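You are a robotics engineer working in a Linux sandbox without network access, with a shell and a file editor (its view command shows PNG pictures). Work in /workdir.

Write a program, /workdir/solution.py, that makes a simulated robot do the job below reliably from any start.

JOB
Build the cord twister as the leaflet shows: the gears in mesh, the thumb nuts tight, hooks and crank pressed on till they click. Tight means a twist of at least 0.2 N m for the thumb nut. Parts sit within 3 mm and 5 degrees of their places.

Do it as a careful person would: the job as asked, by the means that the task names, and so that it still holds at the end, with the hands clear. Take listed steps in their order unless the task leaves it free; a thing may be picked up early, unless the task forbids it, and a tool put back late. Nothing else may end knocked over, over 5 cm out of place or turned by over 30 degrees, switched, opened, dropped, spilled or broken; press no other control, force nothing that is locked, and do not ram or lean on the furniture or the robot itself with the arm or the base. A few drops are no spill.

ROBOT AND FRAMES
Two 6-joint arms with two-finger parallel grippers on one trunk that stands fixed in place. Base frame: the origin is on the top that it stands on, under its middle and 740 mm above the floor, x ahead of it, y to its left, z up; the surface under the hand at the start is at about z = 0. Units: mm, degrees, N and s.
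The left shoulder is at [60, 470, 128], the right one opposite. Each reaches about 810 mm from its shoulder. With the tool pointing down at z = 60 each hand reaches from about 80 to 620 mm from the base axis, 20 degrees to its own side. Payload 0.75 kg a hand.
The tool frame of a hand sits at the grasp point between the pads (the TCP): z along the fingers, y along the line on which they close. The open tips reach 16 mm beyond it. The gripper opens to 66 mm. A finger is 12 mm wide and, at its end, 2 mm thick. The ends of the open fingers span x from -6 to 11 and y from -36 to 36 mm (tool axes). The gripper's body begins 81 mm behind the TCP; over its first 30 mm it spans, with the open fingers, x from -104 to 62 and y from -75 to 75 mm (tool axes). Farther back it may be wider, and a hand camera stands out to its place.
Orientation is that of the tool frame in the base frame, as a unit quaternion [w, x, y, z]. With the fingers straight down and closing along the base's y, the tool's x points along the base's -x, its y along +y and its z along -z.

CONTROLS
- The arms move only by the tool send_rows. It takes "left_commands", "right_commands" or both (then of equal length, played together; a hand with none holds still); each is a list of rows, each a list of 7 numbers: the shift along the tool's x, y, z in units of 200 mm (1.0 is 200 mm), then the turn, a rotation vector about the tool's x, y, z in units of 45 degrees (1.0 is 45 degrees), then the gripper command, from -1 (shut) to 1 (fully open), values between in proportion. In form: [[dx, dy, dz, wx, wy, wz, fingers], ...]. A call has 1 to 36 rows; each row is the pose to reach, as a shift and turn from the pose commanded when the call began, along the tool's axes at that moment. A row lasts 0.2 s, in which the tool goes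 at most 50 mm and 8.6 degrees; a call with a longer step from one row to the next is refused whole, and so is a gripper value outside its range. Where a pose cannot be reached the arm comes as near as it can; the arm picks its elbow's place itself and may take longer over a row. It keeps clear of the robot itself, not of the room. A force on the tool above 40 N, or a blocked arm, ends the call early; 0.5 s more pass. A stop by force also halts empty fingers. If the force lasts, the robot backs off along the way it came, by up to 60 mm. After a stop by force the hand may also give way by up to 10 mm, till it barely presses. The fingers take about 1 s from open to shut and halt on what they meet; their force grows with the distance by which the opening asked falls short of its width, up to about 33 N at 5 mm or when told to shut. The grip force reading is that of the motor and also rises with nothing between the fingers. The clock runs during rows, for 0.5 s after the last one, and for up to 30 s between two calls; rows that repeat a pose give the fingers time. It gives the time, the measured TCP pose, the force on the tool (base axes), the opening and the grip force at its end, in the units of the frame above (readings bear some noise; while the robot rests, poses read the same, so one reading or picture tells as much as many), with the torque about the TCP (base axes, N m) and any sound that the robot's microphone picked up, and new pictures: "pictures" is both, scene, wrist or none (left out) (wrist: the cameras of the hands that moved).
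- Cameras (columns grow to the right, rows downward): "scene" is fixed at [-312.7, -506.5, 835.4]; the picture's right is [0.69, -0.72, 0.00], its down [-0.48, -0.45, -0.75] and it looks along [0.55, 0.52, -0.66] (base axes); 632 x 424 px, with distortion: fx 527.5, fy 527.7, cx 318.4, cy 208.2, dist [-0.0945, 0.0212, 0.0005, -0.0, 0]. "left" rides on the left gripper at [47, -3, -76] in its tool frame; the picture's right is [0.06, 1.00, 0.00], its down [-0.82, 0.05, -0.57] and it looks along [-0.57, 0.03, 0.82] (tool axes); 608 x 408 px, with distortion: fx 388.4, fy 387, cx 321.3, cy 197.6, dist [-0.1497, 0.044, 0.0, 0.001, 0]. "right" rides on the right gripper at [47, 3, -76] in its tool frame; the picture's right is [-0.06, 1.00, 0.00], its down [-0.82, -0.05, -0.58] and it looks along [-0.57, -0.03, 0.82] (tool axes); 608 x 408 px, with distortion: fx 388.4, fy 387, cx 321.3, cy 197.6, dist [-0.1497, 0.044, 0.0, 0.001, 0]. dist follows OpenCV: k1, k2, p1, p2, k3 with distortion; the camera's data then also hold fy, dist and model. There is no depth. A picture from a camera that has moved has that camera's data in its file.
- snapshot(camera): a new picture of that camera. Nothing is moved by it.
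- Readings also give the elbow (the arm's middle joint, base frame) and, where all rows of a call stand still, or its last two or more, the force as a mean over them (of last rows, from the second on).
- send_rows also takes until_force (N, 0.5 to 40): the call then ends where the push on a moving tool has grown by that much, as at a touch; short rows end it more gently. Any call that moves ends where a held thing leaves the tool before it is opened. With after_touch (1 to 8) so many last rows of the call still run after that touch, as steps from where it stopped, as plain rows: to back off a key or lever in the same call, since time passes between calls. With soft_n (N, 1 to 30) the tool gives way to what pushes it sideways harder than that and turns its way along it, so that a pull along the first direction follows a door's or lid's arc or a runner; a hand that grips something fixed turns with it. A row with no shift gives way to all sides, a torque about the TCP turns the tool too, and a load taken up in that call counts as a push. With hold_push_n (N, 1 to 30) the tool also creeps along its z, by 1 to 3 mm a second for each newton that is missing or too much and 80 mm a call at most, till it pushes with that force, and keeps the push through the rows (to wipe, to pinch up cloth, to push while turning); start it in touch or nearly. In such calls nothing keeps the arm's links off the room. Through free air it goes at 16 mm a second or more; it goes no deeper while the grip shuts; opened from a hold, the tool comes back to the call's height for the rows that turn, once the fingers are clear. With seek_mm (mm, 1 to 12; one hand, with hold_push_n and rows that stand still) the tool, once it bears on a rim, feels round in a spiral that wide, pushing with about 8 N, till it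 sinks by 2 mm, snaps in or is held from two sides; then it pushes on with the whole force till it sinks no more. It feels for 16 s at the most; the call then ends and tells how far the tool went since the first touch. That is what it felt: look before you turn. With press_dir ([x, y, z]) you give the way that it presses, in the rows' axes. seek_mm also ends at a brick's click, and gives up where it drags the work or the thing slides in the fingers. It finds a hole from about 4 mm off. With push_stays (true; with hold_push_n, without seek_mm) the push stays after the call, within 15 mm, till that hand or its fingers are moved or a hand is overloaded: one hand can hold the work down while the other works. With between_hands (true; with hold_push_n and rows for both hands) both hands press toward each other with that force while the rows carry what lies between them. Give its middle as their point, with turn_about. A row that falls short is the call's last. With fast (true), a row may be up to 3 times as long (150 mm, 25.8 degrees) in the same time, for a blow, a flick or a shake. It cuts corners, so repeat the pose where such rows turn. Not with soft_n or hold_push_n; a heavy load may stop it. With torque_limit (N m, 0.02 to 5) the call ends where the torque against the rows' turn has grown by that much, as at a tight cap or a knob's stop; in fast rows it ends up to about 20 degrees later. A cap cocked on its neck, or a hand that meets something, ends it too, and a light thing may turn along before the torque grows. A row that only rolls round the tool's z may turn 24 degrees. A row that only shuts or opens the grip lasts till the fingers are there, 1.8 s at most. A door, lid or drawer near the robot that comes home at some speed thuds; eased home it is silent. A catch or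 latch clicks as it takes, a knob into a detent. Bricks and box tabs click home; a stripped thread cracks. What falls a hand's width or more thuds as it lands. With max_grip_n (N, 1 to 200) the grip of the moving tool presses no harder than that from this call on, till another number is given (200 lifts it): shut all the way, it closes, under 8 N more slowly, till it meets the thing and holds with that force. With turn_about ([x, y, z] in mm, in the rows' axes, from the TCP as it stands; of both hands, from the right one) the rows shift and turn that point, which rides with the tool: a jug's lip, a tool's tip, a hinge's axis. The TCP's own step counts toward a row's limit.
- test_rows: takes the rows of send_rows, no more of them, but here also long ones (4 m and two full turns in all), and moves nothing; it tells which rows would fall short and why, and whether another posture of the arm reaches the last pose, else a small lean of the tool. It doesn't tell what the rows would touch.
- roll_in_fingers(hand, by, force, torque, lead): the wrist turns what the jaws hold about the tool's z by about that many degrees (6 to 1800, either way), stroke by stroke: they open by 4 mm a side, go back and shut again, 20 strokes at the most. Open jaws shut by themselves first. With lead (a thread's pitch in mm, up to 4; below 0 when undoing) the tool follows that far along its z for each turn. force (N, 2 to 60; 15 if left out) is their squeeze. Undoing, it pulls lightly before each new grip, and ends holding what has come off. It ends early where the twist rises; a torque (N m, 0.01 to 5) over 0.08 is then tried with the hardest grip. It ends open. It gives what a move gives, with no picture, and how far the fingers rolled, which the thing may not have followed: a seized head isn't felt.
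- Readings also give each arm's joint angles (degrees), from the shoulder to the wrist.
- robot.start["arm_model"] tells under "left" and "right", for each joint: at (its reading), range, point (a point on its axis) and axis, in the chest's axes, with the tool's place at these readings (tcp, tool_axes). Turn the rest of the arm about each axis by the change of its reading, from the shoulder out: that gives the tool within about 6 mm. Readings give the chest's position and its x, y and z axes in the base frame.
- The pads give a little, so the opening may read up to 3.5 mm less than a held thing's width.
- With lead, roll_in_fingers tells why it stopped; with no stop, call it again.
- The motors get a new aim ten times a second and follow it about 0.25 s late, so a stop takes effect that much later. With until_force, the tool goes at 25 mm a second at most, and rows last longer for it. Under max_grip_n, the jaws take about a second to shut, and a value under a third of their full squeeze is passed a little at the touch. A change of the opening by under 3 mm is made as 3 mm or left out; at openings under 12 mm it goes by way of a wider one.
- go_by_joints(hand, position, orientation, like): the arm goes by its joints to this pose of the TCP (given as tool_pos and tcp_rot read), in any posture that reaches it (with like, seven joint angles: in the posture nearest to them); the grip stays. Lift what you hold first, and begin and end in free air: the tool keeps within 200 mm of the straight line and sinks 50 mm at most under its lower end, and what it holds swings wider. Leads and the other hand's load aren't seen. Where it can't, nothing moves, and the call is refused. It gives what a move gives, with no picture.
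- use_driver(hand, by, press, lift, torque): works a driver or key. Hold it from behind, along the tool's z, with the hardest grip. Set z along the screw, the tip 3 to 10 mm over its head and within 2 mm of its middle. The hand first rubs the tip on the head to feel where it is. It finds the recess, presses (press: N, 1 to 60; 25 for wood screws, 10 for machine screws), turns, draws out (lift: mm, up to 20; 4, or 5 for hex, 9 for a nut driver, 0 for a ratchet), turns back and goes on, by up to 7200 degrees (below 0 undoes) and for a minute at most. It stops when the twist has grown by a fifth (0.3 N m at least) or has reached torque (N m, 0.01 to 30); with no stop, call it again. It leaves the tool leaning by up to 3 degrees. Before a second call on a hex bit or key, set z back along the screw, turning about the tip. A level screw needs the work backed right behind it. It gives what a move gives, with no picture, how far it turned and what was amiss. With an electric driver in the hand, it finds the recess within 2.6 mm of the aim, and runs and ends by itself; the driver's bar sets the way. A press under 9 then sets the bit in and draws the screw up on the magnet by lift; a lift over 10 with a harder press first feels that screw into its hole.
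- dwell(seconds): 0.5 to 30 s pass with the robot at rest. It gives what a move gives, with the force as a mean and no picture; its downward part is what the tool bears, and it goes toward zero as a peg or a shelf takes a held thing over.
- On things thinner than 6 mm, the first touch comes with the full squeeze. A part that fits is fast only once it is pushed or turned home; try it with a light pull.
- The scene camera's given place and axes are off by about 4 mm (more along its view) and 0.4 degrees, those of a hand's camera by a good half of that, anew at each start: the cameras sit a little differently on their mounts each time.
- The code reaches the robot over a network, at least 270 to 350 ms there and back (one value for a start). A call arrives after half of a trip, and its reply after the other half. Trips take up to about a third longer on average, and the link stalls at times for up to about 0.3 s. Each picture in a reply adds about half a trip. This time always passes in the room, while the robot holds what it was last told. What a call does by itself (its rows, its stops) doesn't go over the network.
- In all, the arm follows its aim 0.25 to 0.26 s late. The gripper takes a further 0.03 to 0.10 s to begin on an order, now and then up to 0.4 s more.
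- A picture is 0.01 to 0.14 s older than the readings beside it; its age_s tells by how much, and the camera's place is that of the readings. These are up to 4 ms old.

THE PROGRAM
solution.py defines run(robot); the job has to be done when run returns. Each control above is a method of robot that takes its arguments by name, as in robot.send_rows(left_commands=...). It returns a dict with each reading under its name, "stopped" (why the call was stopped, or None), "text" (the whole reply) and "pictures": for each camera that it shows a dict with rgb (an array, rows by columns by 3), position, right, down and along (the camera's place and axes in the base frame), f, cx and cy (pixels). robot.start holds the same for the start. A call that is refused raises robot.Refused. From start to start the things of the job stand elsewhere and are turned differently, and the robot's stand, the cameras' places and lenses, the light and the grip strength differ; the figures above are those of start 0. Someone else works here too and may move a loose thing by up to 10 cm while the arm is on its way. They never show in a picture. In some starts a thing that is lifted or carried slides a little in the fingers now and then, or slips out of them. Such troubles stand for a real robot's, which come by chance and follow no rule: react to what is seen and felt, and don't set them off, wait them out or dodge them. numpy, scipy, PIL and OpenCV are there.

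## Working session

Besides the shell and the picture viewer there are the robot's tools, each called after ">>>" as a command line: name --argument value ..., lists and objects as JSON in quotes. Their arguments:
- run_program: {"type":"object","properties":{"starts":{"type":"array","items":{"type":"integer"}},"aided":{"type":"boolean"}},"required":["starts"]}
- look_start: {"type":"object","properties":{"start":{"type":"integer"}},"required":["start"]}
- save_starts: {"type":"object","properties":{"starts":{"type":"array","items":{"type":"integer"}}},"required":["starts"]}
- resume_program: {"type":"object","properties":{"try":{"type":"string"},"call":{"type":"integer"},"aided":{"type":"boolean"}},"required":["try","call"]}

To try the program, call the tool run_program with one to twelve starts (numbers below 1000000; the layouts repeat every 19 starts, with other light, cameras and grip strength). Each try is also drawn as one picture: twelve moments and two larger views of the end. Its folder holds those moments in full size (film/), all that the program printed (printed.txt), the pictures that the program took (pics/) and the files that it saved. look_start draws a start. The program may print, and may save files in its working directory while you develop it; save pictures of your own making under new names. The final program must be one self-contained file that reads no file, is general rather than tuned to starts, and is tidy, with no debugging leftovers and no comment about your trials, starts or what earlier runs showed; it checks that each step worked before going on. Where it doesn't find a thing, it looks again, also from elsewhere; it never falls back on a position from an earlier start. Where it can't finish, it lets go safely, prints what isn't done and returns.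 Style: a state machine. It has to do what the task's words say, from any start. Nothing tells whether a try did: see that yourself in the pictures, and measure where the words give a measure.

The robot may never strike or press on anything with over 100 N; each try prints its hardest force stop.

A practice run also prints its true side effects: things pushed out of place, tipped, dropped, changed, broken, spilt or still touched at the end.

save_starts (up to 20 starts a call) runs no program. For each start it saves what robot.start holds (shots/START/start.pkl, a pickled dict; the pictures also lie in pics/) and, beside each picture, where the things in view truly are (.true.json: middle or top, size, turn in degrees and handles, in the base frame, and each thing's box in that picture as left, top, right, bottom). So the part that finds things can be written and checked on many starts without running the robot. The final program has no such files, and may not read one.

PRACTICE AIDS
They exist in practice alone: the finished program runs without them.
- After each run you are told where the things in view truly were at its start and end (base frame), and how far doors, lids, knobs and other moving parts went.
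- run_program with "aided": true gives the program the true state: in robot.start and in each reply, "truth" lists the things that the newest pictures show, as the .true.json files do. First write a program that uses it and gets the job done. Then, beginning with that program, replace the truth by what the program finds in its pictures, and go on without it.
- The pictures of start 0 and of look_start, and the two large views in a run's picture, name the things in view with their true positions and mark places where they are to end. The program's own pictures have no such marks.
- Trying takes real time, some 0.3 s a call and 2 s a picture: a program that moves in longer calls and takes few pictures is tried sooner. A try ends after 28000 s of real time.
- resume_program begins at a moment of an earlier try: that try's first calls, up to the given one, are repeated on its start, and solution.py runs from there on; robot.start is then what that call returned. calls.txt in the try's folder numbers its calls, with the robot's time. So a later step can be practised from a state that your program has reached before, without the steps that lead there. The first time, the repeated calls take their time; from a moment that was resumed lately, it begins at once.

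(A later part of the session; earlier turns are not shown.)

```bash
cd /workdir; cat src/f_plan.py
```

```text
# ---------------------------------------------------------------------------
# Room for the hand: grips and ways that keep clear of everything known
# ---------------------------------------------------------------------------

HOME = {"left": np.array([270.0, 330.0, 0.0]), "right": np.array([270.0, -300.0, 0.0])}
PARKED = {"left": frame((260, 450, 200), DOWN), "right": frame((270, -420, 220), DOWN)}
FINGER_POINTS = np.array([(x, y, TIP_Z - up) for up in (0, 3, 6, 10, 15, 21, 28, 37, 47, 58)
                          for x in np.linspace(-1.9 - 0.245 * up, 8.1 + 0.21 * up, 4) for y in (0, 1.8 + 0.4 * up)])
BODY_POINTS = np.array([(x, y, -81) for x in np.linspace(-104, 62, 11) for y in np.linspace(-75, 75, 9)]
                       + [(x, y, z) for x in (-104, -20, 62) for y in (-75, 0, 75) for z in (-111,)]
                       + [(x, y, -60) for x in (-26, 26) for y in (-62, -30, 30, 62)]
                       + [point for z in (-160, -230) for point in ring(58, z, 8)])


class Room:
    """A map of heights over the table, widened by a little and by more."""

    CORNER, SIZE = np.array([-250, -800]), (1100, 1700)

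    def __init__(self, solids):
        heights = np.zeros(self.SIZE, np.float32)
        for solid in sorted(solids, key=lambda solid: solid.corners[:, 2].max()):
            polygon = cv2.convexHull(np.int32(np.round((solid.corners[:, :2] - self.CORNER)[:, ::-1])))
            cv2.fillConvexPoly(heights, polygon, float(solid.corners[:, 2].max()))
        self.tight = cv2.dilate(heights, np.ones((3, 3)))
        self.loose = cv2.dilate(heights, np.ones((13, 13)))

    def above(self, points, heights):
        cells = np.clip(np.round(points[:, :2] - self.CORNER).astype(int), 0, np.array(self.SIZE) - 1)
        return (points[:, 2] - heights[cells[:, 0], cells[:, 1]]).min()

    def free(self, thing, margin=14):
        """Whether there is bare table under and round a thing."""
        corners = corners_of(thing.solids)[:, :2] - self.CORNER
        low, high = np.int32(corners.min(0) - margin), np.int32(corners.max(0) + margin)
        mask = np.zeros(high - low, np.uint8)
        polygon = cv2.convexHull(np.int32(corners - low)[:, ::-1].copy())
        cv2.fillConvexPoly(mask, polygon, 1)
        cv2.polylines(mask, [polygon], True, 1, 2 * margin)
        return not self.tight[low[0]:high[0], low[1]:high[1]][mask > 0].any()

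    def clearance(self, pose, opening, loosely=False, load=()):
        """How far the hand, and the points of a load, are above what stands under them."""
        fingers = apply(pose, np.vstack([*pair(FINGER_POINTS, opening), *load]))
        return min(self.above(fingers, self.loose if loosely else self.tight),
                   self.above(apply(pose, BODY_POINTS), self.loose) - 4)


def leeway(side, joints, opening):
    """How far the hand is from where the robot will not let it go."""
    tool, gaps = forward(side, joints), [50.0]
    for middle, radius, low, high in KEEP_OUT:
        if norm(tool[:2, 3] - middle) < radius + 150:
            points = apply(tool, np.vstack([*pair(FINGER_POINTS, opening), BODY_POINTS]))
            points = np.vstack([tool[:3, 3], points])
            outside = np.array([norm(points[:, :2] - middle) - radius, low - points[:, 2], points[:, 2] - high])
            gaps += [outside.max(0).min(), norm(np.maximum(outside[:, 0], 0)) - 16]
    return min(gaps)


def backed(pose, height):
    """The pose lifted by a height; near the robot's feet it is drawn away from them as well."""
    for middle, radius, _, _ in KEEP_OUT:
        if norm(pose[:2, 3] - middle) < radius + 45:
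            return shifted(pose, height * np.r_[0.7 * unit(pose[:2, 3] - middle), 1])
    return shifted(pose, Z * height)


def strain(arm, pose, opening):
    """How awkward a pose is for an arm: 0 well inside its ranges, more where it has failed, None outside."""
    joints = arm.solve(pose)
    gap = leeway(arm.side, joints, opening) if within_limits(joints) else -np.inf
    if gap < -5:
        return None
    spare = np.minimum(joints - JOINT_LOW, JOINT_HIGH - joints)
    misses = [step_between(pose, failure) for failure in arm.failures]
    failures = sum(norm(miss[:3]) < 48 and norm(miss[3:]) < 20 for miss in misses)
    return np.maximum(0, 1 - spare / (20, 10, 25, 40, 20, 25)).sum() + max(0, 8 - gap) / 3 + 3 * max(0, -gap) + 5 * failures


def raised(arm, pose, height):
    """The pose lifted to a height, drawn towards the arm's home as far as it takes to be reached."""
    lifted = shifted(pose, Z * max(0, height - pose[2, 3]))
    inwards = unit((HOME[arm.side] - pose[:3, 3]) * (1, 1, 0))
    return next((shifted(lifted, inwards * way) for way in range(0, 160, 10)
                 if arm.reaches(shifted(lifted, inwards * way))), lifted)


def route(arm, goal, room, load=(), pace=30.0):
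    """Joint readings of a way up, across and down to a goal."""
    start, best, best_gap = arm.pose, None, -np.inf
    if norm((goal - start)[:2, 3]) < 25 and norm(step_between(start, goal)[3:]) < 8:
        return arm.line(goal, pace=pace)
    for height, detour in itertools.product((125, 175, 230), ((0, 0), (0.6, 0), (0, 0.6), (0.6, 0.6), (1, 1))):
        ends = [raised(arm, start, height), raised(arm, goal, height)]
        vias = [shifted(end, (HOME[arm.side] - end[:3, 3]) * (share, share, 0)) for end, share in zip(ends, detour) if share]
        stops = [arm.solve(pose) for pose in (ends[0], *vias, ends[1])]
        if any(joints is None for joints in stops):
            continue
        across = [joints for legs in zip(stops, stops[1:]) for joints in arm.swing(*legs, pace)]
        poses = [true_pose(arm.side, joints, arm.errors) for joints in across]
        gaps = [min(room.clearance(pose, arm.opening, True, load), leeway(arm.side, joints, WIDE), pose[2, 3] - 70)
                for joints, pose in zip(across, poses)]
        gap = min(gaps) - min(12, gaps[0], gaps[-1])
        if gap > best_gap:
            best, best_gap = arm.line(ends[0], start, pace) + across + arm.line(goal, ends[1], pace), gap
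        if gap > -1:
            break
    if best is None or best_gap < -12:
        raise OutOfReach(f"there is no clear way for the {arm.side} arm")
    return best


def grip_on(thing, yaw, pitch, rise=0.0, lean=0.0, short=0.0):
    """The tool pose that holds a thing.

    The hand may stop short of a standing one. For a lying one, yaw counts from its bore, and the hand may lean round that.
    """
    hold, pad, bore = HOLDS[thing.kind], pad_of(thing.kind), heading(thing.pose[:, 2])
    rotation = hand_turn(yaw if thing.upright else bore + yaw, pitch)
    dip = -((TIPS - pad) @ rotation.T)[:, 2].min()
    if thing.upright:
        point = apply(thing.pose, (*hold.point[:2], hold.floor + dip + rise)) + short * towards(yaw)
        return frame(point - rotation @ pad, rotation)
    about = frame(apply(thing.pose, hold.point), turn(towards(bore) * lean))
    return about @ frame(Z * (rise + min(0, dip + 2 - hold.width / 2)) - rotation @ pad, rotation)


def resting(thing):
    """The pose in which a thing would rest on the table, with its middle over the origin."""
    bore = Z if thing.upright else unit(thing.pose[:3, 2] * (1, 1, 0))
    side = unit(np.cross(bore, thing.pose[:3, 0] * (1, 1, thing.kind != "crank")))
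    pose = frame(rotation=np.c_[np.cross(side, bore), side, bore])
    lowest = apply(pose, corners_of(SHAPES[thing.kind]))[:, 2].min()
    return shifted(pose, -apply(pose, middle_of(thing.kind)) * (1, 1, 0) - Z * lowest)


def grip_choices(thing):
    """Ways to take a thing: a cost, and the arguments of grip_on."""
    if thing.upright:
        slants = [(abs(pitch) / 12, pitch) for pitch in (0, 15, -15, 30, -30, -44)]
        slants.append((6, -40, -6 if thing.kind == "sleeve" else 0, 0, 3))
        return [(cost, yaw, *rest) for cost, *rest in slants for yaw in range(0, 360, 15)]
    depths = ((0, 0, 0), (1.2, 2.5, 0), (2.5, 3.5, 20), (2.5, 3.5, -20), (3.5, 4, 28), (3.5, 4, -28), (4, 5, 0))
    steep = [(3 + abs(pitch - 50) / 10, 180, pitch + tilt_of(thing.pose) - 90) for pitch in (50, 46, 54)]
    return steep + [(cost + abs(pitch) / 25, yaw, pitch, rise, lean) for yaw in (0, 180)
                    for pitch in (0, 20, -20, 35, -35) for cost, rise, lean in depths]


def fitness(arm, pose, room, width, lift=45):
    """The cost of having the open hand at a pose and the opening to use there, or None if it cannot be there."""
    cost = strain(arm, pose, width + 14)
    if cost is None or not arm.reaches(backed(pose, lift)):
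        return None
    for penalty, spare, loosely, least in ((0, 14, True, 0.4), (1, 14, False, 0.4), (2, 7, False, 0.4), (12, 5, False, -3)):
        if room.clearance(pose, width + spare, loosely) > least:
            return cost + penalty, width + spare
    return None
```

```bash
cd /workdir; sed -n 1,380p src/g_job.py
```

```text
# ---------------------------------------------------------------------------
# The job, as a state machine
# ---------------------------------------------------------------------------

# A step of the leaflet: the part, its place on the base, and the heights at which its bore meets the pin, at which
# it comes to rest by its weight, and at which it is home. The nuts are gone over twice.
Step = collections.namedtuple("Step", "kind place entry rest seat")
STEPS = ([Step("middle gear", MIDDLE_PIN, PIN_TOP, WASHER_TOP, WASHER_TOP),
          Step("crank gear", CRANK_PIN, PIN_TOP, WASHER_TOP, WASHER_TOP)]
         + [Step("small gear", pin, PIN_TOP, WASHER_TOP, WASHER_TOP) for pin in SMALL_PINS]
         + [Step("sleeve", post, POST_TOP, PLATE_TOP, PLATE_TOP) for post in POSTS]
         + [Step("cover", MIDDLE_PIN, POST_TOP, COVER_FOOT, COVER_FOOT)]
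         + [Step("nut", post, POST_TOP, THREAD_TOP, COVER_TOP) for post in POSTS] * 2
         + [Step("hook", pin, SHAFT_TOP, CATCH_TOP, CATCH_FOOT) for pin in SMALL_PINS]
         + [Step("crank", CRANK_PIN, SHAFT_TOP, CATCH_TOP, CATCH_FOOT)])
COVER_STEP = [step.kind for step in STEPS].index("cover")
TEETH = {"middle gear": 24, "crank gear": 24, "small gear": 12}
# Where the fingertips press a part home: the height on it, their opening and the greatest force.
PRESSES = {"cover": (25.0, SHUT, 10), "hook": (18.3, 7.0, 31), "crank": (22.2, SHUT, 31)}
UNDER_GLASS = {"green": "dim", "yellow": "wire", "red": "wire", "black": "wire"}
NUT_OPENING, THREAD_PITCH, TIGHT, VERY_TIGHT = 38.0, 1.0, 0.27, 0.35
PATIENCE = 14

# Where the hands look from (x, y, yaw), and how they view the base (distance, yaw, angle from the vertical).
LOOKOUTS = {"left": [(300, 560, 0), (300, 380, 0), (300, 200, 0), (300, 40, 0), (330, 60, -170), (330, 200, -170),
                     (330, 380, -170), (340, 540, 165), (230, 300, 90), (400, 380, 90), (400, 500, -90),
                     (400, 230, -90), (200, 350, -90)],
            "right": [(300, -230, 0), (300, -60, 0), (330, -60, 170), (330, -230, 170), (170, -280, 90), (420, -280, 90)]}
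BASE_VIEWS = {"left": [(400, -50, 45), (260, -40, 30), (240, -50, 60), (260, 40, 30), (250, 90, 20), (260, -10, 10),
                       (260, -120, 10), (240, -170, 25), (300, -90, 40)],
              "right": [(300, 70, 40), (400, 60, 45), (450, 90, 50), (380, 30, 40), (280, 70, 55), (380, 110, 50)]}
# Where a part may be put down to be taken anew, and about where each hand does so.
SPOTS = [np.array([x, y, 0.0]) for x in range(110, 440, 25) for y in range(-155, 480, 25)]
STAGES = {"left": (240, 330, 0), "right": (220, -20, 0)}


def viewpoint(target, distance, yaw, slant):
    """The tool pose from which the hand's camera looks at a target."""
    rotation = hand_turn(yaw, slant - 35)
    return frame(np.asarray(target, float) - rotation @ (distance * np.array([-0.57, 0, 0.82]) + (47, 0, -76)), rotation)


def tips_at(point, yaw, aside):
    """The pose of the hand pointing straight down with its fingertips, aside mm along its x, at a point."""
    return frame(point - hand_turn(yaw) @ (aside, 0, TIP_Z), hand_turn(yaw))


def levelled(pose):
    return flat(pose[:3, 3] * (1, 1, 0), heading(pose[:, 0]))


class Job:
    """Each state is a method that returns the next one. A Trouble leads to recover, and too many of them to finish."""

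    def __init__(self, robot):
        self.robot = robot
        self.left, self.right = Arm(robot, "left"), Arm(robot, "right")
        self.arm = self.left
        self.base = self.leaflet = None
        self.things, self.ghosts, self.built = [], [], {}
        self.done = self.surveys = self.troubles = 0
        self.base_lost = self.base_sure = self.fast = self.direct = False
        self.part = self.choice = self.opening = self.sighting = self.in_hand = None
        self.seat = self.target = self.nut = self.stroke = None

    def work(self):
        state = self.survey
        while state:
            state = self.attempt(state)
        left_over = [step.kind for step in dict.fromkeys(STEPS[self.done:])]
        print("Not done: " + ", ".join(left_over) if left_over else "The cord twister is built.")

    def attempt(self, state):
        try:
            return state()
        except Exception as trouble:
            print(f"Step {self.done + 1}, {state.__name__}: {trouble}")
            self.troubles += 1
            if self.troubles > PATIENCE + 3:
                return None
            return self.recover if self.troubles <= PATIENCE and self.done < len(STEPS) else self.finish

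    # What is known of the table

    @property
    def step(self):
        return STEPS[self.done]

    @property
    def holding(self):
        return self.in_hand is not None and self.arm.gap > HOLDS[self.part.kind].width - 6

    def mounted(self, but=None):
        """The solids of the parts that are built in, in the base's frame."""
        return [solid for thing in self.built.values() if thing is not but for solid in thing.solids]

    def fixed(self, but=None):
        solids = list(ROBOT)
        if self.base is not None:
            solids += [solid.moved(self.base) for solid in BASE + self.mounted(but)]
        leaflets = [flat((485, y, 0)) for y in (-100, 150, 400)] if self.leaflet is None else [self.leaflet]
        return solids + [solid.moved(leaflet) for leaflet in leaflets for solid in LEAFLET]

    def room(self, but=None):
        return Room(self.fixed(but) + [solid for thing in self.things if thing is not self.part for solid in thing.solids])

    def load(self):
        """Points of the held part, in the tool frame."""
        if self.in_hand is None:
            return []
        corners = corners_of(SHAPES[self.part.kind])
        if self.part.kind == "cover":
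            corners = np.linspace(*np.linspace(corners[[0, 4]], corners[[2, 6]], 12, axis=1), 16).reshape(-1, 3)
        return [apply(self.in_hand, corners)]

    def doubt(self, thing):
        """How often such a thing was not to be had at this place."""
        return sum(ghost.kind == thing.kind and norm(ghost.middle - thing.middle) < 20 for ghost in self.ghosts)

    # Ways to take a part and to set it in

    def seats(self):
        """The poses that the part of this step may have on the base, in the base's frame."""
        step = self.step
        yaws = np.arange(0, 360, 15.0)
        if step.kind == "cover":
            yaws = [0.0]
        elif step.kind in TEETH and self.done:
            contact, pitch = heading(np.subtract(step.place, MIDDLE_PIN)), 360 / TEETH[step.kind]
            lead = (heading(self.built[STEPS[0]].pose[:, 0]) - contact) / 15
            yaws = contact + 180 + pitch * (0.5 - lead + np.arange(TEETH[step.kind]))
        return [flat((*step.place, step.seat), yaw) for yaw in yaws]

    def placing(self, in_hand, room):
        """The cost, the seat and the opening of the best way to build the part in from this hold, or None."""
        ways = []
        for seat in self.seats() if tilt_of(in_hand) > 132 else ():
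            tool = self.base @ seat @ inv(in_hand)
            fit = fitness(self.left, tool, room, HOLDS[self.step.kind].width, 60)
            if fit:
                askew = abs(heading(-seat[:, 0])) / 150 if self.step.kind == "crank" else 0
                ways.append((fit[0] + abs(self.left.solve(tool)[5]) / 400 + askew, seat, fit[1]))
        return min(ways, key=lambda way: way[0], default=None)

    def grips(self, arm, thing, room):
        """The ways in which an arm can take a thing, as (cost, choice, opening), the best first."""
        ways = []
        for cost, *choice in grip_choices(thing):
            tool = grip_on(thing, *choice)
            fit = fitness(arm, tool, room, HOLDS[thing.kind].width)
            if fit:
                ways.append((cost + fit[0] + abs(arm.solve(tool)[5]) / 400, choice, fit[1]))
        return sorted(ways, key=lambda way: way[0])

    def final_grip(self, thing, room):
        """The best grip of the left hand on a thing from which it can be built in, or None."""
        best = None
        for cost, choice, opening in self.grips(self.left, thing, room):
            if best and best[0] < cost + 1:
                break
            in_hand = inv(grip_on(thing, *choice)) @ thing.pose
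            way = tilt_of(in_hand) > 134 and self.placing(in_hand, room)
            if way and (best is None or cost + way[0] < best[0]):
                best = cost + way[0], choice, opening
        return best

    def staging(self, arm, in_hand, room):
        """The cost, the pose and the opening of a good way to put the part down for the left hand, or None."""
        kind, rest, ways = self.part.kind, resting(self.part), []
        for spot in sorted(SPOTS, key=lambda spot: norm(spot - STAGES[arm.side])):
            poses = [flat(spot, yaw) @ rest for yaw in range(0, 360, 30)]
            fits = [(fitness(arm, pose @ inv(in_hand), room, HOLDS[kind].width), Thing(kind, pose)) for pose in poses
                    if room.free(Thing(kind, pose))]
            fits = sorted((entry for entry in fits if entry[0]), key=lambda entry: entry[0][0])
            for (cost, opening), moved in fits[:1 if self.part.upright and kind != "cover" else None]:
                final = self.final_grip(moved, room)
                if final:
                    ways.append((cost + final[0], moved.pose, opening))
                elif arm is self.right and self.grips(self.left, moved, room):
                    ways.append((cost + 20, moved.pose, opening))
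            if len(ways) >= (4 if self.part.upright else 12):
                break
        return min(ways, key=lambda way: way[0], default=None)

    # Moves

    def use(self, arm):
        """Make this the working arm, with the other one out of its way."""
        for other in (self.left, self.right):
            if other is not arm and norm((other.pose - PARKED[other.side])[:3, 3]) > 30:
                other.follow(route(other, PARKED[other.side], self.room()))
        self.arm = arm or self.arm

    def travel(self, goal, picture=False):
        pace = 35.0 if self.in_hand is None else 22.0
        self.arm.follow(route(self.arm, goal, self.room(), self.load(), pace), picture)

    def view_from(self, poses, clearance=15):
        """Yield a picture from each of the poses that the working arm can get to."""
        arm, room = self.arm, self.room()
        for pose in poses:
            cost = strain(arm, pose, WIDE)
            if cost is not None and cost < 5 and room.clearance(pose, WIDE, True, self.load()) > clearance:
                arm.opening = WIDE if self.in_hand is None else SHUT
                try:
                    self.travel(pose, picture=True)
                except OutOfReach:
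                    continue
                yield arm.look()

    def view_round(self, place, distance, count):
        """Yield so many pictures of a place from different sides."""
        outwards = heading(place - SHOULDER[self.arm.side])
        sides = ((0, 25), (55, 25), (-55, 25), (0, 50), (110, 20), (-110, 20), (30, 45), (-30, 45), (160, 15))
        poses = [viewpoint(place, distance, outwards + aside, slant) for aside, slant in sides]
        return itertools.islice(self.view_from(poses), count)

    def descend(self, goal, heights=(10, 4, 0)):
        """Come down to a pose in short moves, each of which takes out what the last one left."""
        for height in heights:
            self.arm.go(backed(goal, height), pace=12)
        self.arm.settle(goal)

    def push(self, force, way):
        """Push down ever harder until the force is reached, the hand slips by more than a way, or (True) it clicks."""
        arm, start = self.arm, self.arm.pose
        arm.clicked = False
        for depth in range(7, 38, 3):
            arm.follow([arm.solve(shifted(start, -Z * depth))], pressing=True)
            self.note("push", depth, (arm.pose - start)[:3, 3], arm.push, arm.clicked)
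            if arm.clicked or arm.push > force or norm((arm.pose - start)[:3, 3] * (2, 2, 1)) > way:
                break
        arm.relax()
        return arm.clicked

    def let_go(self, opening):
        self.arm.grip(opening)
        self.in_hand = None
        self.rise()

    def rise(self):
        self.arm.go(raised(self.arm, backed(self.arm.pose, 45), 0), pace=15)

    # Measurements

    def relook(self, shots, reach):
        """Measure the part anew; tells whether it lies about as it was thought to."""
        part, about = self.part, frame(apply(self.part.pose, HOLDS[self.part.kind].point))
        others = [solid for thing in self.things if thing is not part and norm(thing.middle - part.middle) < 150
                  for solid in thing.solids]
        turns, tips = ((0,), (0,)) if part.upright else ((-12, -6, 0, 6, 12), (0,))
        if part.kind in TEETH:
            turns = np.arange(4) * 90 / TEETH[part.kind]
        elif part.kind == "hook" and not part.upright:
            turns, tips = range(0, 360, 10) if reach > 5 else turns, np.array([90, 104]) - tilt_of(part.pose)
        across = towards(heading(part.pose[:, 2]) + 90)
        poses = [about @ frame(rotation=turn(Z * angle) @ turn(across * tip)) @ inv(about) @ part.pose
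                 for angle in turns for tip in tips]
        thing = identify(part.kind, shots, poses, reach, others)
        thing.score = support_of(thing, shots[-1:], others)
        self.note("relook", shots, thing)
        if thing.score < LOOKS[part.kind].near:
            raise Trouble(f"the {part.kind} is not where it was")
        change = step_between(grip_on(part, *self.choice), grip_on(thing, *self.choice))
        tipped = abs(tilt_of(thing.pose) - tilt_of(part.pose)) > 7
        part.pose = thing.pose
        return norm(change[:3]) < reach + 3 and norm(change[3:]) < 20 and not (tipped and self.direct)

    def measure_hold(self):
        """Measure how the part sits in the fingers."""
        shot = self.arm.look()
        if not self.holding:
            raise Trouble(f"the {self.part.kind} has slipped out")
        fit = fit_held(shot, self.part.kind, self.in_hand)
        self.note("hold", shot, fit, self.in_hand)
        if fit.support > (0.5 if self.part.kind == "hook" else 0.4):
            self.in_hand = inv(shot.tool) @ fit.pose

    def base_marks(self, but=None):
        """The solids by which the base is measured, in its frame, and the parts that may hide them."""
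        if self.done > COVER_STEP:
            return [solid for solid in BASE + self.mounted(but) if solid.paint and solid.corners[:, 2].max() > 40], []
        if self.done == COVER_STEP:
            return [Solid(solid.corners, UNDER_GLASS.get(solid.paint, solid.paint),
                          solid.weight * (solid.paint == "green" or solid.corners[:, 2].max() > 22))
                    for solid in BASE + self.mounted(self.built.get(self.step))], []
        return BASE, [solid.moved(self.base) for solid in self.mounted()]

    def measure_base(self, shot, but=None, spread=(1, 1, 0.7, 0.15, 0.15, 0.4)):
        """The base's pose as this picture has it."""
        marks, others = self.base_marks(but)
        if self.in_hand is not None:
            others += [solid.moved(shot.tool @ self.in_hand) for solid in SHAPES[self.part.kind]]
        fit = Fit([shot], marks, self.base, spread, (10, 6, 3, 2), others)
        if fit.support < 0.7 or norm(fit.step[:2]) > 2.5:
            guess = scan([shot], marks, [self.base @ flat((0, 0, 0), angle) for angle in range(-8, 9, 2)], 14, others)[0]
            other = Fit([shot], marks, guess, (2, 2, 0.7, 0.15, 0.15, 1), (6, 3, 2), others)
            fit = other if other.support > fit.support + 0.03 else fit
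        self.note("base", shot, fit, others, marks)
        if fit.support > (0.42 if self.done == COVER_STEP else 0.55) and fit.count > 15:
            return fit.pose
        if self.base_sure:
            return self.base
        self.base_lost = True
        raise Trouble("the base is not where it was")

    def measure_built(self, shot, base, thing):
        """The fit of a part that is built in."""
        others = [solid.moved(base) for solid in self.mounted(thing)]
        turns = np.arange(4) * 90 / TEETH[thing.kind] if thing.kind in TEETH else (0,)
        if thing.kind in ("hook", "crank"):
            turns = [*range(-24, 25, 6), *range(36, 330, 12)]
        rises = range(0, 10, 3) if thing is self.built[self.step] else (0,)
        poses = [base @ thing.pose @ flat(Z * rise, angle) for angle in turns for rise in rises]
        pose = scan([shot], SHAPES[thing.kind], poses, 0.8, others)[0]
        fit = Fit([shot], SHAPES[thing.kind], pose, (0.4, 0.4, 3, 1, 1, 4), (4, 3, 2), others)
        self.note("built", shot, fit, thing, base)
        return fit

    # States: finding things

    def survey(self):
        """Look over the whole table, from other places each time. The bare base also serves to calibrate the arms."""
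        shift, swing = (35 * towards(140 * self.surveys), 20 * (-1) ** self.surveys) if self.surveys else (0, 0)
        self.surveys += 1
        self.part, shots = None, []
        for arm in (self.left, self.right):
            self.use(arm)
            shots += self.view_from(frame(np.add((x, y, 190), shift), hand_turn(yaw + swing)) for x, y, yaw in LOOKOUTS[arm.side])
            if self.base is None:
                fits = [fit for fit in map(find_base, shots) if fit]
                if not fits:
                    raise Trouble("the base is not to be seen")
                self.base = levelled(max(fits, key=lambda fit: fit.count).pose)
            shots += self.view_from(viewpoint(self.base[:3, 3] + Z * 10, distance, yaw + swing, slant)
                                    for distance, yaw, slant in BASE_VIEWS[arm.side])
        if not self.built:
            sightings = [(shot, inv(shot.tool) @ fit.pose, fit.evidence) for shot, fit in zip(shots, map(find_base, shots))
                         if fit and norm((fit.pose - self.base)[:3, 3]) < 60]
            self.base = calibrate([self.left, self.right], sightings, self.base)
            for shot in shots:
                shot.refresh()
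        if self.leaflet is None:
            self.leaflet = find_leaflet(shots, [solid.moved(self.base) for solid in BASE])
        wanted = collections.Counter([step.kind for step in set(STEPS) - set(self.built)] + ["peg board", "roll"])
        self.things = find_things(shots, wanted, self.fixed(), doubt=self.doubt, fallen=self.surveys > 1)
        return self.choose

    def seek(self):
        """Look for a part round the place where it was last."""
        lost, place = self.part, self.part.middle * (1, 1, 0)
        self.things = [thing for thing in self.things if thing is not lost]
        self.ghosts.append(lost)
        self.use(self.left if norm(place - SHOULDER["left"]) < norm(place - SHOULDER["right"]) + 120 else self.right)
        found = find_things(list(self.view_round(place, 300, 3)), {lost.kind: 1}, self.fixed(), self.things, self.doubt,
                            lambda other: norm(other - place) < 170, fallen=True)
        self.note("found", [(thing.middle, thing.score) for thing in found])
        if not found or self.doubt(found[0]) > 2:
            return self.survey
        self.part = found[0]
        self.things.append(self.part)
        return self.plan

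    def seek_base(self):
        self.use(self.left)
        shots, (marks, others) = list(self.view_round(self.base[:3, 3], 330, 3)), self.base_marks()
        places = [self.base[:3, 3], *patches(shots, Look("green", 40, PLATE_TOP, 0.3), [
            np.zeros_like(shot.hidden, bool) for shot in shots])[:2]]
        poses = [flat(place, heading(self.base[:, 0]) + angle) for place in places for angle in range(-42, 43, 3)]
        fit = Fit(shots, marks, scan(shots[:2], marks, poses, 20)[0], (5, 5, 1, 0.2, 0.2, 3))
        self.note("base found", fit.support, step_between(self.base, fit.pose))
        self.base_lost, self.base_sure = False, fit.support > 0.35
        if self.base_sure:
            self.base = levelled(fit.pose)
        return self.recover

    # States: fetching a part

    def choose(self):
```

```bash
cd /workdir; sed -n 380,730p src/g_job.py
```

```text
    def choose(self):
        if self.done == len(STEPS):
            return self.finish
        self.part = None
        if self.step in self.built:
            return self.reach_nut
        parts = [thing for thing in self.things if thing.kind == self.step.kind]
        if not parts:
            raise Trouble(f"no {self.step.kind} is to be seen")
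        self.part = min(parts, key=lambda thing: norm(thing.middle - HOME["left"]) + 500 * self.doubt(thing))
        return self.plan

    def plan(self):
        """Choose a grip: one to build the part in with, or else one to move it to where there is such a grip."""
        room = self.room()
        grip = self.final_grip(self.part, room)
        ways = [(*grip, self.left, True)] if grip else []
        for arm in (self.left, self.right) if not grip or grip[0] > 8 else ():
            for cost, choice, opening in self.grips(arm, self.part, room)[:3]:
                way = self.staging(arm, inv(grip_on(self.part, *choice)) @ self.part.pose, room)
                if way:
                    ways.append((cost + way[0] + 2, choice, opening, arm, False))
                    break
        if not ways:
            raise Trouble(f"the {self.part.kind} cannot be taken")
        _, self.choice, self.opening, arm, self.direct = min(ways, key=lambda way: way[0])
        self.use(arm)
        return self.locate

    def locate(self):
        """Look at the part from close by."""
        tool, pitch = grip_on(self.part, *self.choice), self.choice[1]
        yaw = heading(np.cross(tool[:3, 1], Z))
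        poses = [shifted(tool, Z * 55)] if -40 < pitch <= 0 and self.part.upright else []
        poses += [viewpoint(apply(tool, pad_of(self.part.kind)), distance, yaw + aside, 35 + share * pitch)
                  for aside in (0, 45, -45, 90, -90, 180) for share in (0.4, 0) for distance in (165, 210)]
        self.sighting = next(self.view_from(poses, 5), None)
        if self.sighting is None:
            self.arm.failures.append(tool)
            raise Trouble(f"the {self.part.kind} cannot be looked at")
        if self.relook([self.sighting], 10):
            return self.grasp
        self.troubles += 0.5
        return self.plan if self.troubles < PATIENCE else self.finish

    def grasp(self):
        arm, part = self.arm, self.part
        arm.opening = self.opening
        self.travel(backed(grip_on(part, *self.choice), 36))
        arm.go(backed(grip_on(part, *self.choice), 12), picture=True)
        if not self.relook([self.sighting, arm.look()], 3):
            raise Trouble(f"the {part.kind} has moved")
        self.descend(grip_on(part, *self.choice), (5, 0))
        tool = arm.pose
        arm.grip(SHUT)
        self.note("gripped", arm.gap, step_between(grip_on(part, *self.choice), tool))
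        if not -4.5 < arm.gap - HOLDS[part.kind].width < 2:
            arm.failures.append(tool)
            raise Trouble(f"the {part.kind} is not in the fingers")
        self.in_hand = inv(tool) @ part.pose
        self.in_hand[1, 3] -= apply(self.in_hand, HOLDS[part.kind].point)[1]
        arm.go(backed(tool, 40), pace=12, picture=True)
        self.measure_hold()
        return self.carry if self.direct else self.put_down

    def put_down(self):
        """Set the part on a free spot, from where the left hand takes it anew."""
        arm, way = self.arm, self.staging(self.arm, self.in_hand, self.room())
        if not way:
            raise Trouble(f"there is no room to put the {self.part.kind} down")
        _, goal, self.opening = way
        self.travel(shifted(goal @ inv(self.in_hand), Z * 30), picture=True)
        self.measure_hold()
        tool = goal @ inv(self.in_hand)
        arm.go(shifted(tool, Z * 4), pace=10)
        arm.go(shifted(tool, -Z * 1.5), pace=4, pressing=True)
        arm.relax()
        self.part.pose = shifted(goal, (arm.pose - tool)[:3, 3] * (1, 1, 0))
        self.note("put", self.part.middle, step_between(tool, arm.pose))
        self.let_go(self.opening)
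        self.troubles += 0.5
        return self.plan if self.troubles < PATIENCE else self.finish

    # States: building a part in

    def carry(self):
        """Bring the part over its seat, and measure both from there."""
        step, way = self.step, self.placing(self.in_hand, self.room())
        if not way:
            return self.put_down
        _, seat, self.opening = way
        self.travel(shifted(self.base @ seat @ inv(self.in_hand), Z * (step.entry + 22 - step.seat)), picture=True)
        self.take_aim()
        if norm(step_between(self.arm.pose @ self.in_hand, self.target)[3:]) > 3:
            self.arm.go(self.over(step.entry + 16), pace=12, picture=True)
            self.take_aim()
        return self.insert

    def take_aim(self):
        """Measure the hold and the base, and choose the seat for which the part has to turn least."""
        self.measure_hold()
        base, held = self.measure_base(self.arm.look()), self.arm.pose @ self.in_hand
        self.seat = min(self.seats(), key=lambda seat: norm(step_between(held, base @ seat)[3:]))
        self.target = base @ self.seat

    def over(self, height):
        """The tool pose that has the held part over its seat at this height."""
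        return shifted(self.target, Z * (height - self.step.seat)) @ inv(self.in_hand)

    def height(self):
        return self.step.seat + (self.arm.pose @ self.in_hand - self.target)[2, 3]

    def work_in(self, height):
        """Feel round with the held part and twist it under a light push; tells whether it sinks towards a height."""
        arm, stuck = self.arm, self.height()
        start, twist = self.over(stuck - 4) @ self.in_hand, 180 / TEETH.get(self.step.kind, 120)
        for angles in np.arange(0, 1440, 30).reshape(-1, 6):
            poses = [nudged(start, np.r_[(0.5 + angle / 700) * towards(angle), 0, 0, twist * np.sin(np.radians(angle))])
                     for angle in angles]
            arm.follow([arm.solve(pose @ inv(self.in_hand)) for pose in poses], pressing=True)
            self.note("wiggle", self.height(), arm.push)
            if self.height() < max(stuck - 2.5, height - 0.5):
                self.target = shifted(arm.pose @ self.in_hand, Z * (self.step.seat - self.height()))
                return True
        return False

    def insert(self):
        arm, step = self.arm, self.step
        self.descend(self.over(step.entry + 1.5))
        self.note("over", step_between(self.over(step.entry + 1.5) @ self.in_hand, arm.pose @ self.in_hand))
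        first, last = step.entry - 7, step.rest - 2.5
        for height in np.linspace(first, last, 2 + int((first - last) / 12)):
            enough = step.rest + 1.8 if height == last and step.kind not in TEETH else max(height, step.rest) + 4.5
            arm.go(self.over(height), pace=6, pressing=True)
            self.note("down", height, self.height(), step_between(self.target, arm.pose @ self.in_hand)[:2], arm.push)
            while self.height() > enough and self.work_in(enough):
                arm.go(self.over(height), pace=6, pressing=True)
                self.note("again", height, self.height(), arm.push)
            if self.height() > enough + 1.2:
                raise Trouble(f"the {step.kind} does not go on")
        self.fast = step.rest == step.seat
        if step.kind != "hook":
            arm.relax()
        elif self.push(24, 3):
            self.fast = True
        else:
            self.measure_hold()
            if self.height() > step.rest + 3:
                raise Trouble("the hook does not go on")
        self.things.remove(self.part)
        self.built[step] = Thing(step.kind, self.seat if self.fast else shifted(self.seat, Z * (step.rest - step.seat)))
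        self.let_go(self.opening)
        return self.check

    def check(self):
        """See whether the part of this step is in its place."""
        step, thing = self.step, self.built[self.step]
        self.use(self.left)
        fits = []
        for shot in self.view_round(self.base[:3, 3] + Z * 10, 230, 3):
            base = self.measure_base(shot, thing, (3, 3, 0.7, 0.15, 0.15, 2))
            self.base = levelled(base)
            fits.append(self.measure_built(shot, base, thing))
            found = inv(base) @ fits[-1].pose
            rise = found[2, 3] - thing.pose[2, 3]
            down = rise < 1.8 and tilt_of(found) < 1.6 if step.kind == "cover" else rise < 3.5
            if fits[-1].support > 0.4 and norm(found[:2, 3] - step.place) < 3 and down:
                if step.kind != "cover":
                    thing.pose = flat(thing.pose[:3, 3], heading(found[:, 0]))
                if step.kind in TEETH and self.done:
                    middle = self.built[STEPS[0]]
                    teeth = inv(base) @ self.measure_built(shot, base, middle).pose
                    middle.pose = flat(middle.pose[:3, 3], heading(teeth[:, 0]))
                return self.go_on
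        if not fits:
            raise Trouble("the base cannot be looked at")
        best = max(fits, key=lambda fit: fit.support)
        return self.mend(best.pose if best.support > 0.5 else None)

    def go_on(self):
        """Make the part fast, or if it is, turn to the next step."""
        if not self.fast:
            return self.reach_nut if self.step.kind == "nut" else self.press
        self.done += 1
        self.troubles, self.left.failures, self.right.failures = 0, [], []
        self.fast = self.base_sure = False
        return self.choose

    def mend(self, pose):
        """The next state for a part that is not in its place: it stands proud at a pose, or it is gone."""
        step, self.fast = self.step, False
        self.troubles += 1
        if self.troubles > PATIENCE:
            return self.finish
        if pose is not None and step.kind == "nut":
            self.built[step].pose[2, 3] = COVER_TOP + THREAD_PITCH / 4
        if pose is not None and step.kind in ("nut", *PRESSES) and (step.kind != "cover" or self.troubles < 3):
            return self.go_on
        planned = self.base @ self.built.pop(step).pose
        self.part = Thing(step.kind, planned if pose is None else pose)
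        self.things.append(self.part)
        return self.seek if pose is None else self.plan

    def press(self):
        """Press the part home with the fingertips."""
        arm, step, thing = self.arm, self.step, self.built[self.step]
        height, opening, force = PRESSES[step.kind]
        room, ways = self.room(thing), []
        for yaw in range(0, 360, 180 if step.kind == "hook" else 15):
            hold = tips_at(Z * height, yaw, PAD_X)
            cost = strain(arm, self.base @ thing.pose @ hold, opening)
            if cost is not None and room.clearance(self.base @ thing.pose @ hold, WIDE / 2) > 0:
                ways.append((cost + abs(arm.solve(self.base @ thing.pose @ hold)[5]) / 400, hold))
        if not ways:
            raise Trouble(f"the {step.kind} cannot be pressed")
        hold = min(ways, key=lambda way: way[0])[1]
        arm.opening = WIDE
        self.travel(shifted(self.base @ thing.pose @ hold, Z * 45), picture=True)
        tool = self.measure_base(arm.look(), thing) @ thing.pose @ hold
        arm.grip(opening)
        self.descend(shifted(tool, Z * 2.5), (26, 8, 0))
        self.fast = self.push(force, 9) or step.kind == "cover"
        self.rise()
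        if not self.fast:
            raise Trouble(f"the {step.kind} has not clicked")
        thing.pose[2, 3] = step.seat
        return self.check

    # States: screwing a nut down

    def reach_nut(self):
        """Come over the nut, and find how far there is room to turn."""
        self.use(self.left)
        arm, room, pose = self.arm, self.room(), self.built[self.step].pose
        self.nut = apply(self.base, pose[:3, 3])
        joints = arm.solve(tips_at(self.nut + Z * 5, 0, 0))
        if joints is None:
            raise Trouble("the nut is out of reach")
        poses = {roll: true_pose(arm.side, np.r_[joints[:5], roll], arm.errors) for roll in range(-165, 166, 15)}
        runs = itertools.groupby(poses, lambda roll: room.clearance(poses[roll], NUT_OPENING) > 1)
        rolls = max((list(run) for free, run in runs if free), key=len, default=[])
        if len(rolls) < 6:
            raise Trouble("there is no room to turn the nut")
        self.stroke = rolls[0], rolls[-1]
        arm.opening = NUT_OPENING
        self.travel(shifted(poses[rolls[2]], Z * 22))
        return self.screw if pose[2, 3] > COVER_TOP else self.tighten

    def take_nut(self):
        """Wind the open hand back, centre it on the nut and shut it. Returns the twist of the wrist's own friction."""
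        arm = self.arm
        arm.grip(NUT_OPENING)
        arm.roll(self.stroke[0] - arm.joints[5], picture=True)
        drag, shot = np.clip(abs(arm.twist), 0.05, 0.14), arm.look()
        pose = scan([shot], SHAPES["nut"], [frame(self.nut)], 10)[0]
        fit = Fit([shot], SHAPES["nut"], pose, (2, 2, 2, 0.3, 0.3, 0.01), (8, 5, 3, 2))
        self.note("nut", shot, fit)
        if fit.support < 0.45:
            raise Trouble("the nut is not on its post")
        self.base = shifted(self.base, (fit.pose[:3, 3] - self.nut) * (1, 1, 0))
        self.nut = fit.pose[:3, 3]
        goal = tips_at(self.nut + Z * 5, heading(-arm.pose[:, 0]), 0)
        miss = step_between(arm.pose, goal)
        if norm(miss[2:5]) > 1.2 or norm(miss[:2]) > 2.5:
            arm.go(shifted(goal, Z * 4), pace=6)
            arm.go(goal, pace=6)
        arm.settle(goal)
        arm.grip(SHUT)
        self.note("shut", step_between(goal, arm.pose), arm.gap, drag)
        if arm.gap < HOLDS["nut"].width - 5:
            raise Trouble("the nut is not in the fingers")
        return drag

    def screw(self):
        """One stroke: fast as far as the nut is sure to run free, then slowly until it meets the cover."""
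        arm, pose = self.arm, self.built[self.step].pose
        self.take_nut()
        if pose[2, 3] == THREAD_TOP:
            arm.go(shifted(arm.pose, -Z * 2.5), pace=6, pressing=True)
        while arm.joints[5] < self.stroke[1] - 15 and not arm.reply["stopped"]:
            start, free = arm.joints[5], 360 * ((pose[2, 3] - COVER_TOP) / THREAD_PITCH - 0.3)
            if free > 20:
                arm.roll(min(free, self.stroke[1] - start), torque_limit=0.2)
            else:
                arm.roll(min(135, self.stroke[1] - start), 4.5, torque_limit=0.15)
            pose[2, 3] = max(pose[2, 3] - THREAD_PITCH * (arm.joints[5] - start) / 360, COVER_TOP + THREAD_PITCH / 4)
            self.note("stroke", arm.joints[5] - start, pose[2, 3], arm.twist, arm.push, arm.reply["stopped"])
        if arm.reply["stopped"]:
            pose[2, 3] = COVER_TOP
            self.let_go(NUT_OPENING + 10)
            return self.reach_nut
        self.troubles += (self.stroke[1] - self.stroke[0]) / 330 * (free < 20)
        return self.screw if self.troubles < PATIENCE else self.finish

    def tighten(self):
        """Turn on by small steps until the nut is well tight or the fingers have slipped round one of its corners."""
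        arm, drag, twists = self.arm, self.take_nut(), [0.0]
        while len(twists) < 16 and twists[-1] < VERY_TIGHT:
            arm.roll(4, 2.1)
            twists.append(arm.twist - drag)
        self.note("twists", np.array(twists))
        self.let_go(NUT_OPENING + 10)
        self.fast = max(twists) > TIGHT
        if not self.fast:
            self.built[self.step].pose[2, 3] = COVER_TOP + THREAD_PITCH / 4
            raise Trouble("the nut is not tight yet")
        return self.check

    # States: troubles and the end

    def recover(self):
        """Get the hand clear, and take the step up again from where things are now."""
        arm = self.arm
        if not self.holding:
            if self.in_hand is not None:
                self.part.pose, self.in_hand = arm.pose @ self.in_hand, None
            if arm.opening == SHUT:
                arm.grip(min(WIDE, arm.gap + 14))
        if arm.pose[2, 3] < 100:
            self.rise()
        if self.base_lost:
            return self.seek_base
        if self.step in self.built:
            return self.check
        if self.holding:
            return self.carry if self.direct and self.troubles % 4 < 3 else self.put_down
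        return self.survey if self.part is None else self.seek

    def finish(self):
        """Set down what is still held, and take both hands out of the way."""
        arm = self.arm
        if self.holding and self.troubles < PATIENCE + 2:
            self.put_down()
        elif self.holding:
            arm.go(shifted(arm.pose, -Z * self.room().clearance(arm.pose, arm.gap, False, self.load())), pace=6)
        if arm.opening == SHUT:
            self.let_go(min(WIDE, arm.gap + 14))
        self.use(None)

    def note(self, *words):
        pass


def run(robot):
    Job(robot).work()
```

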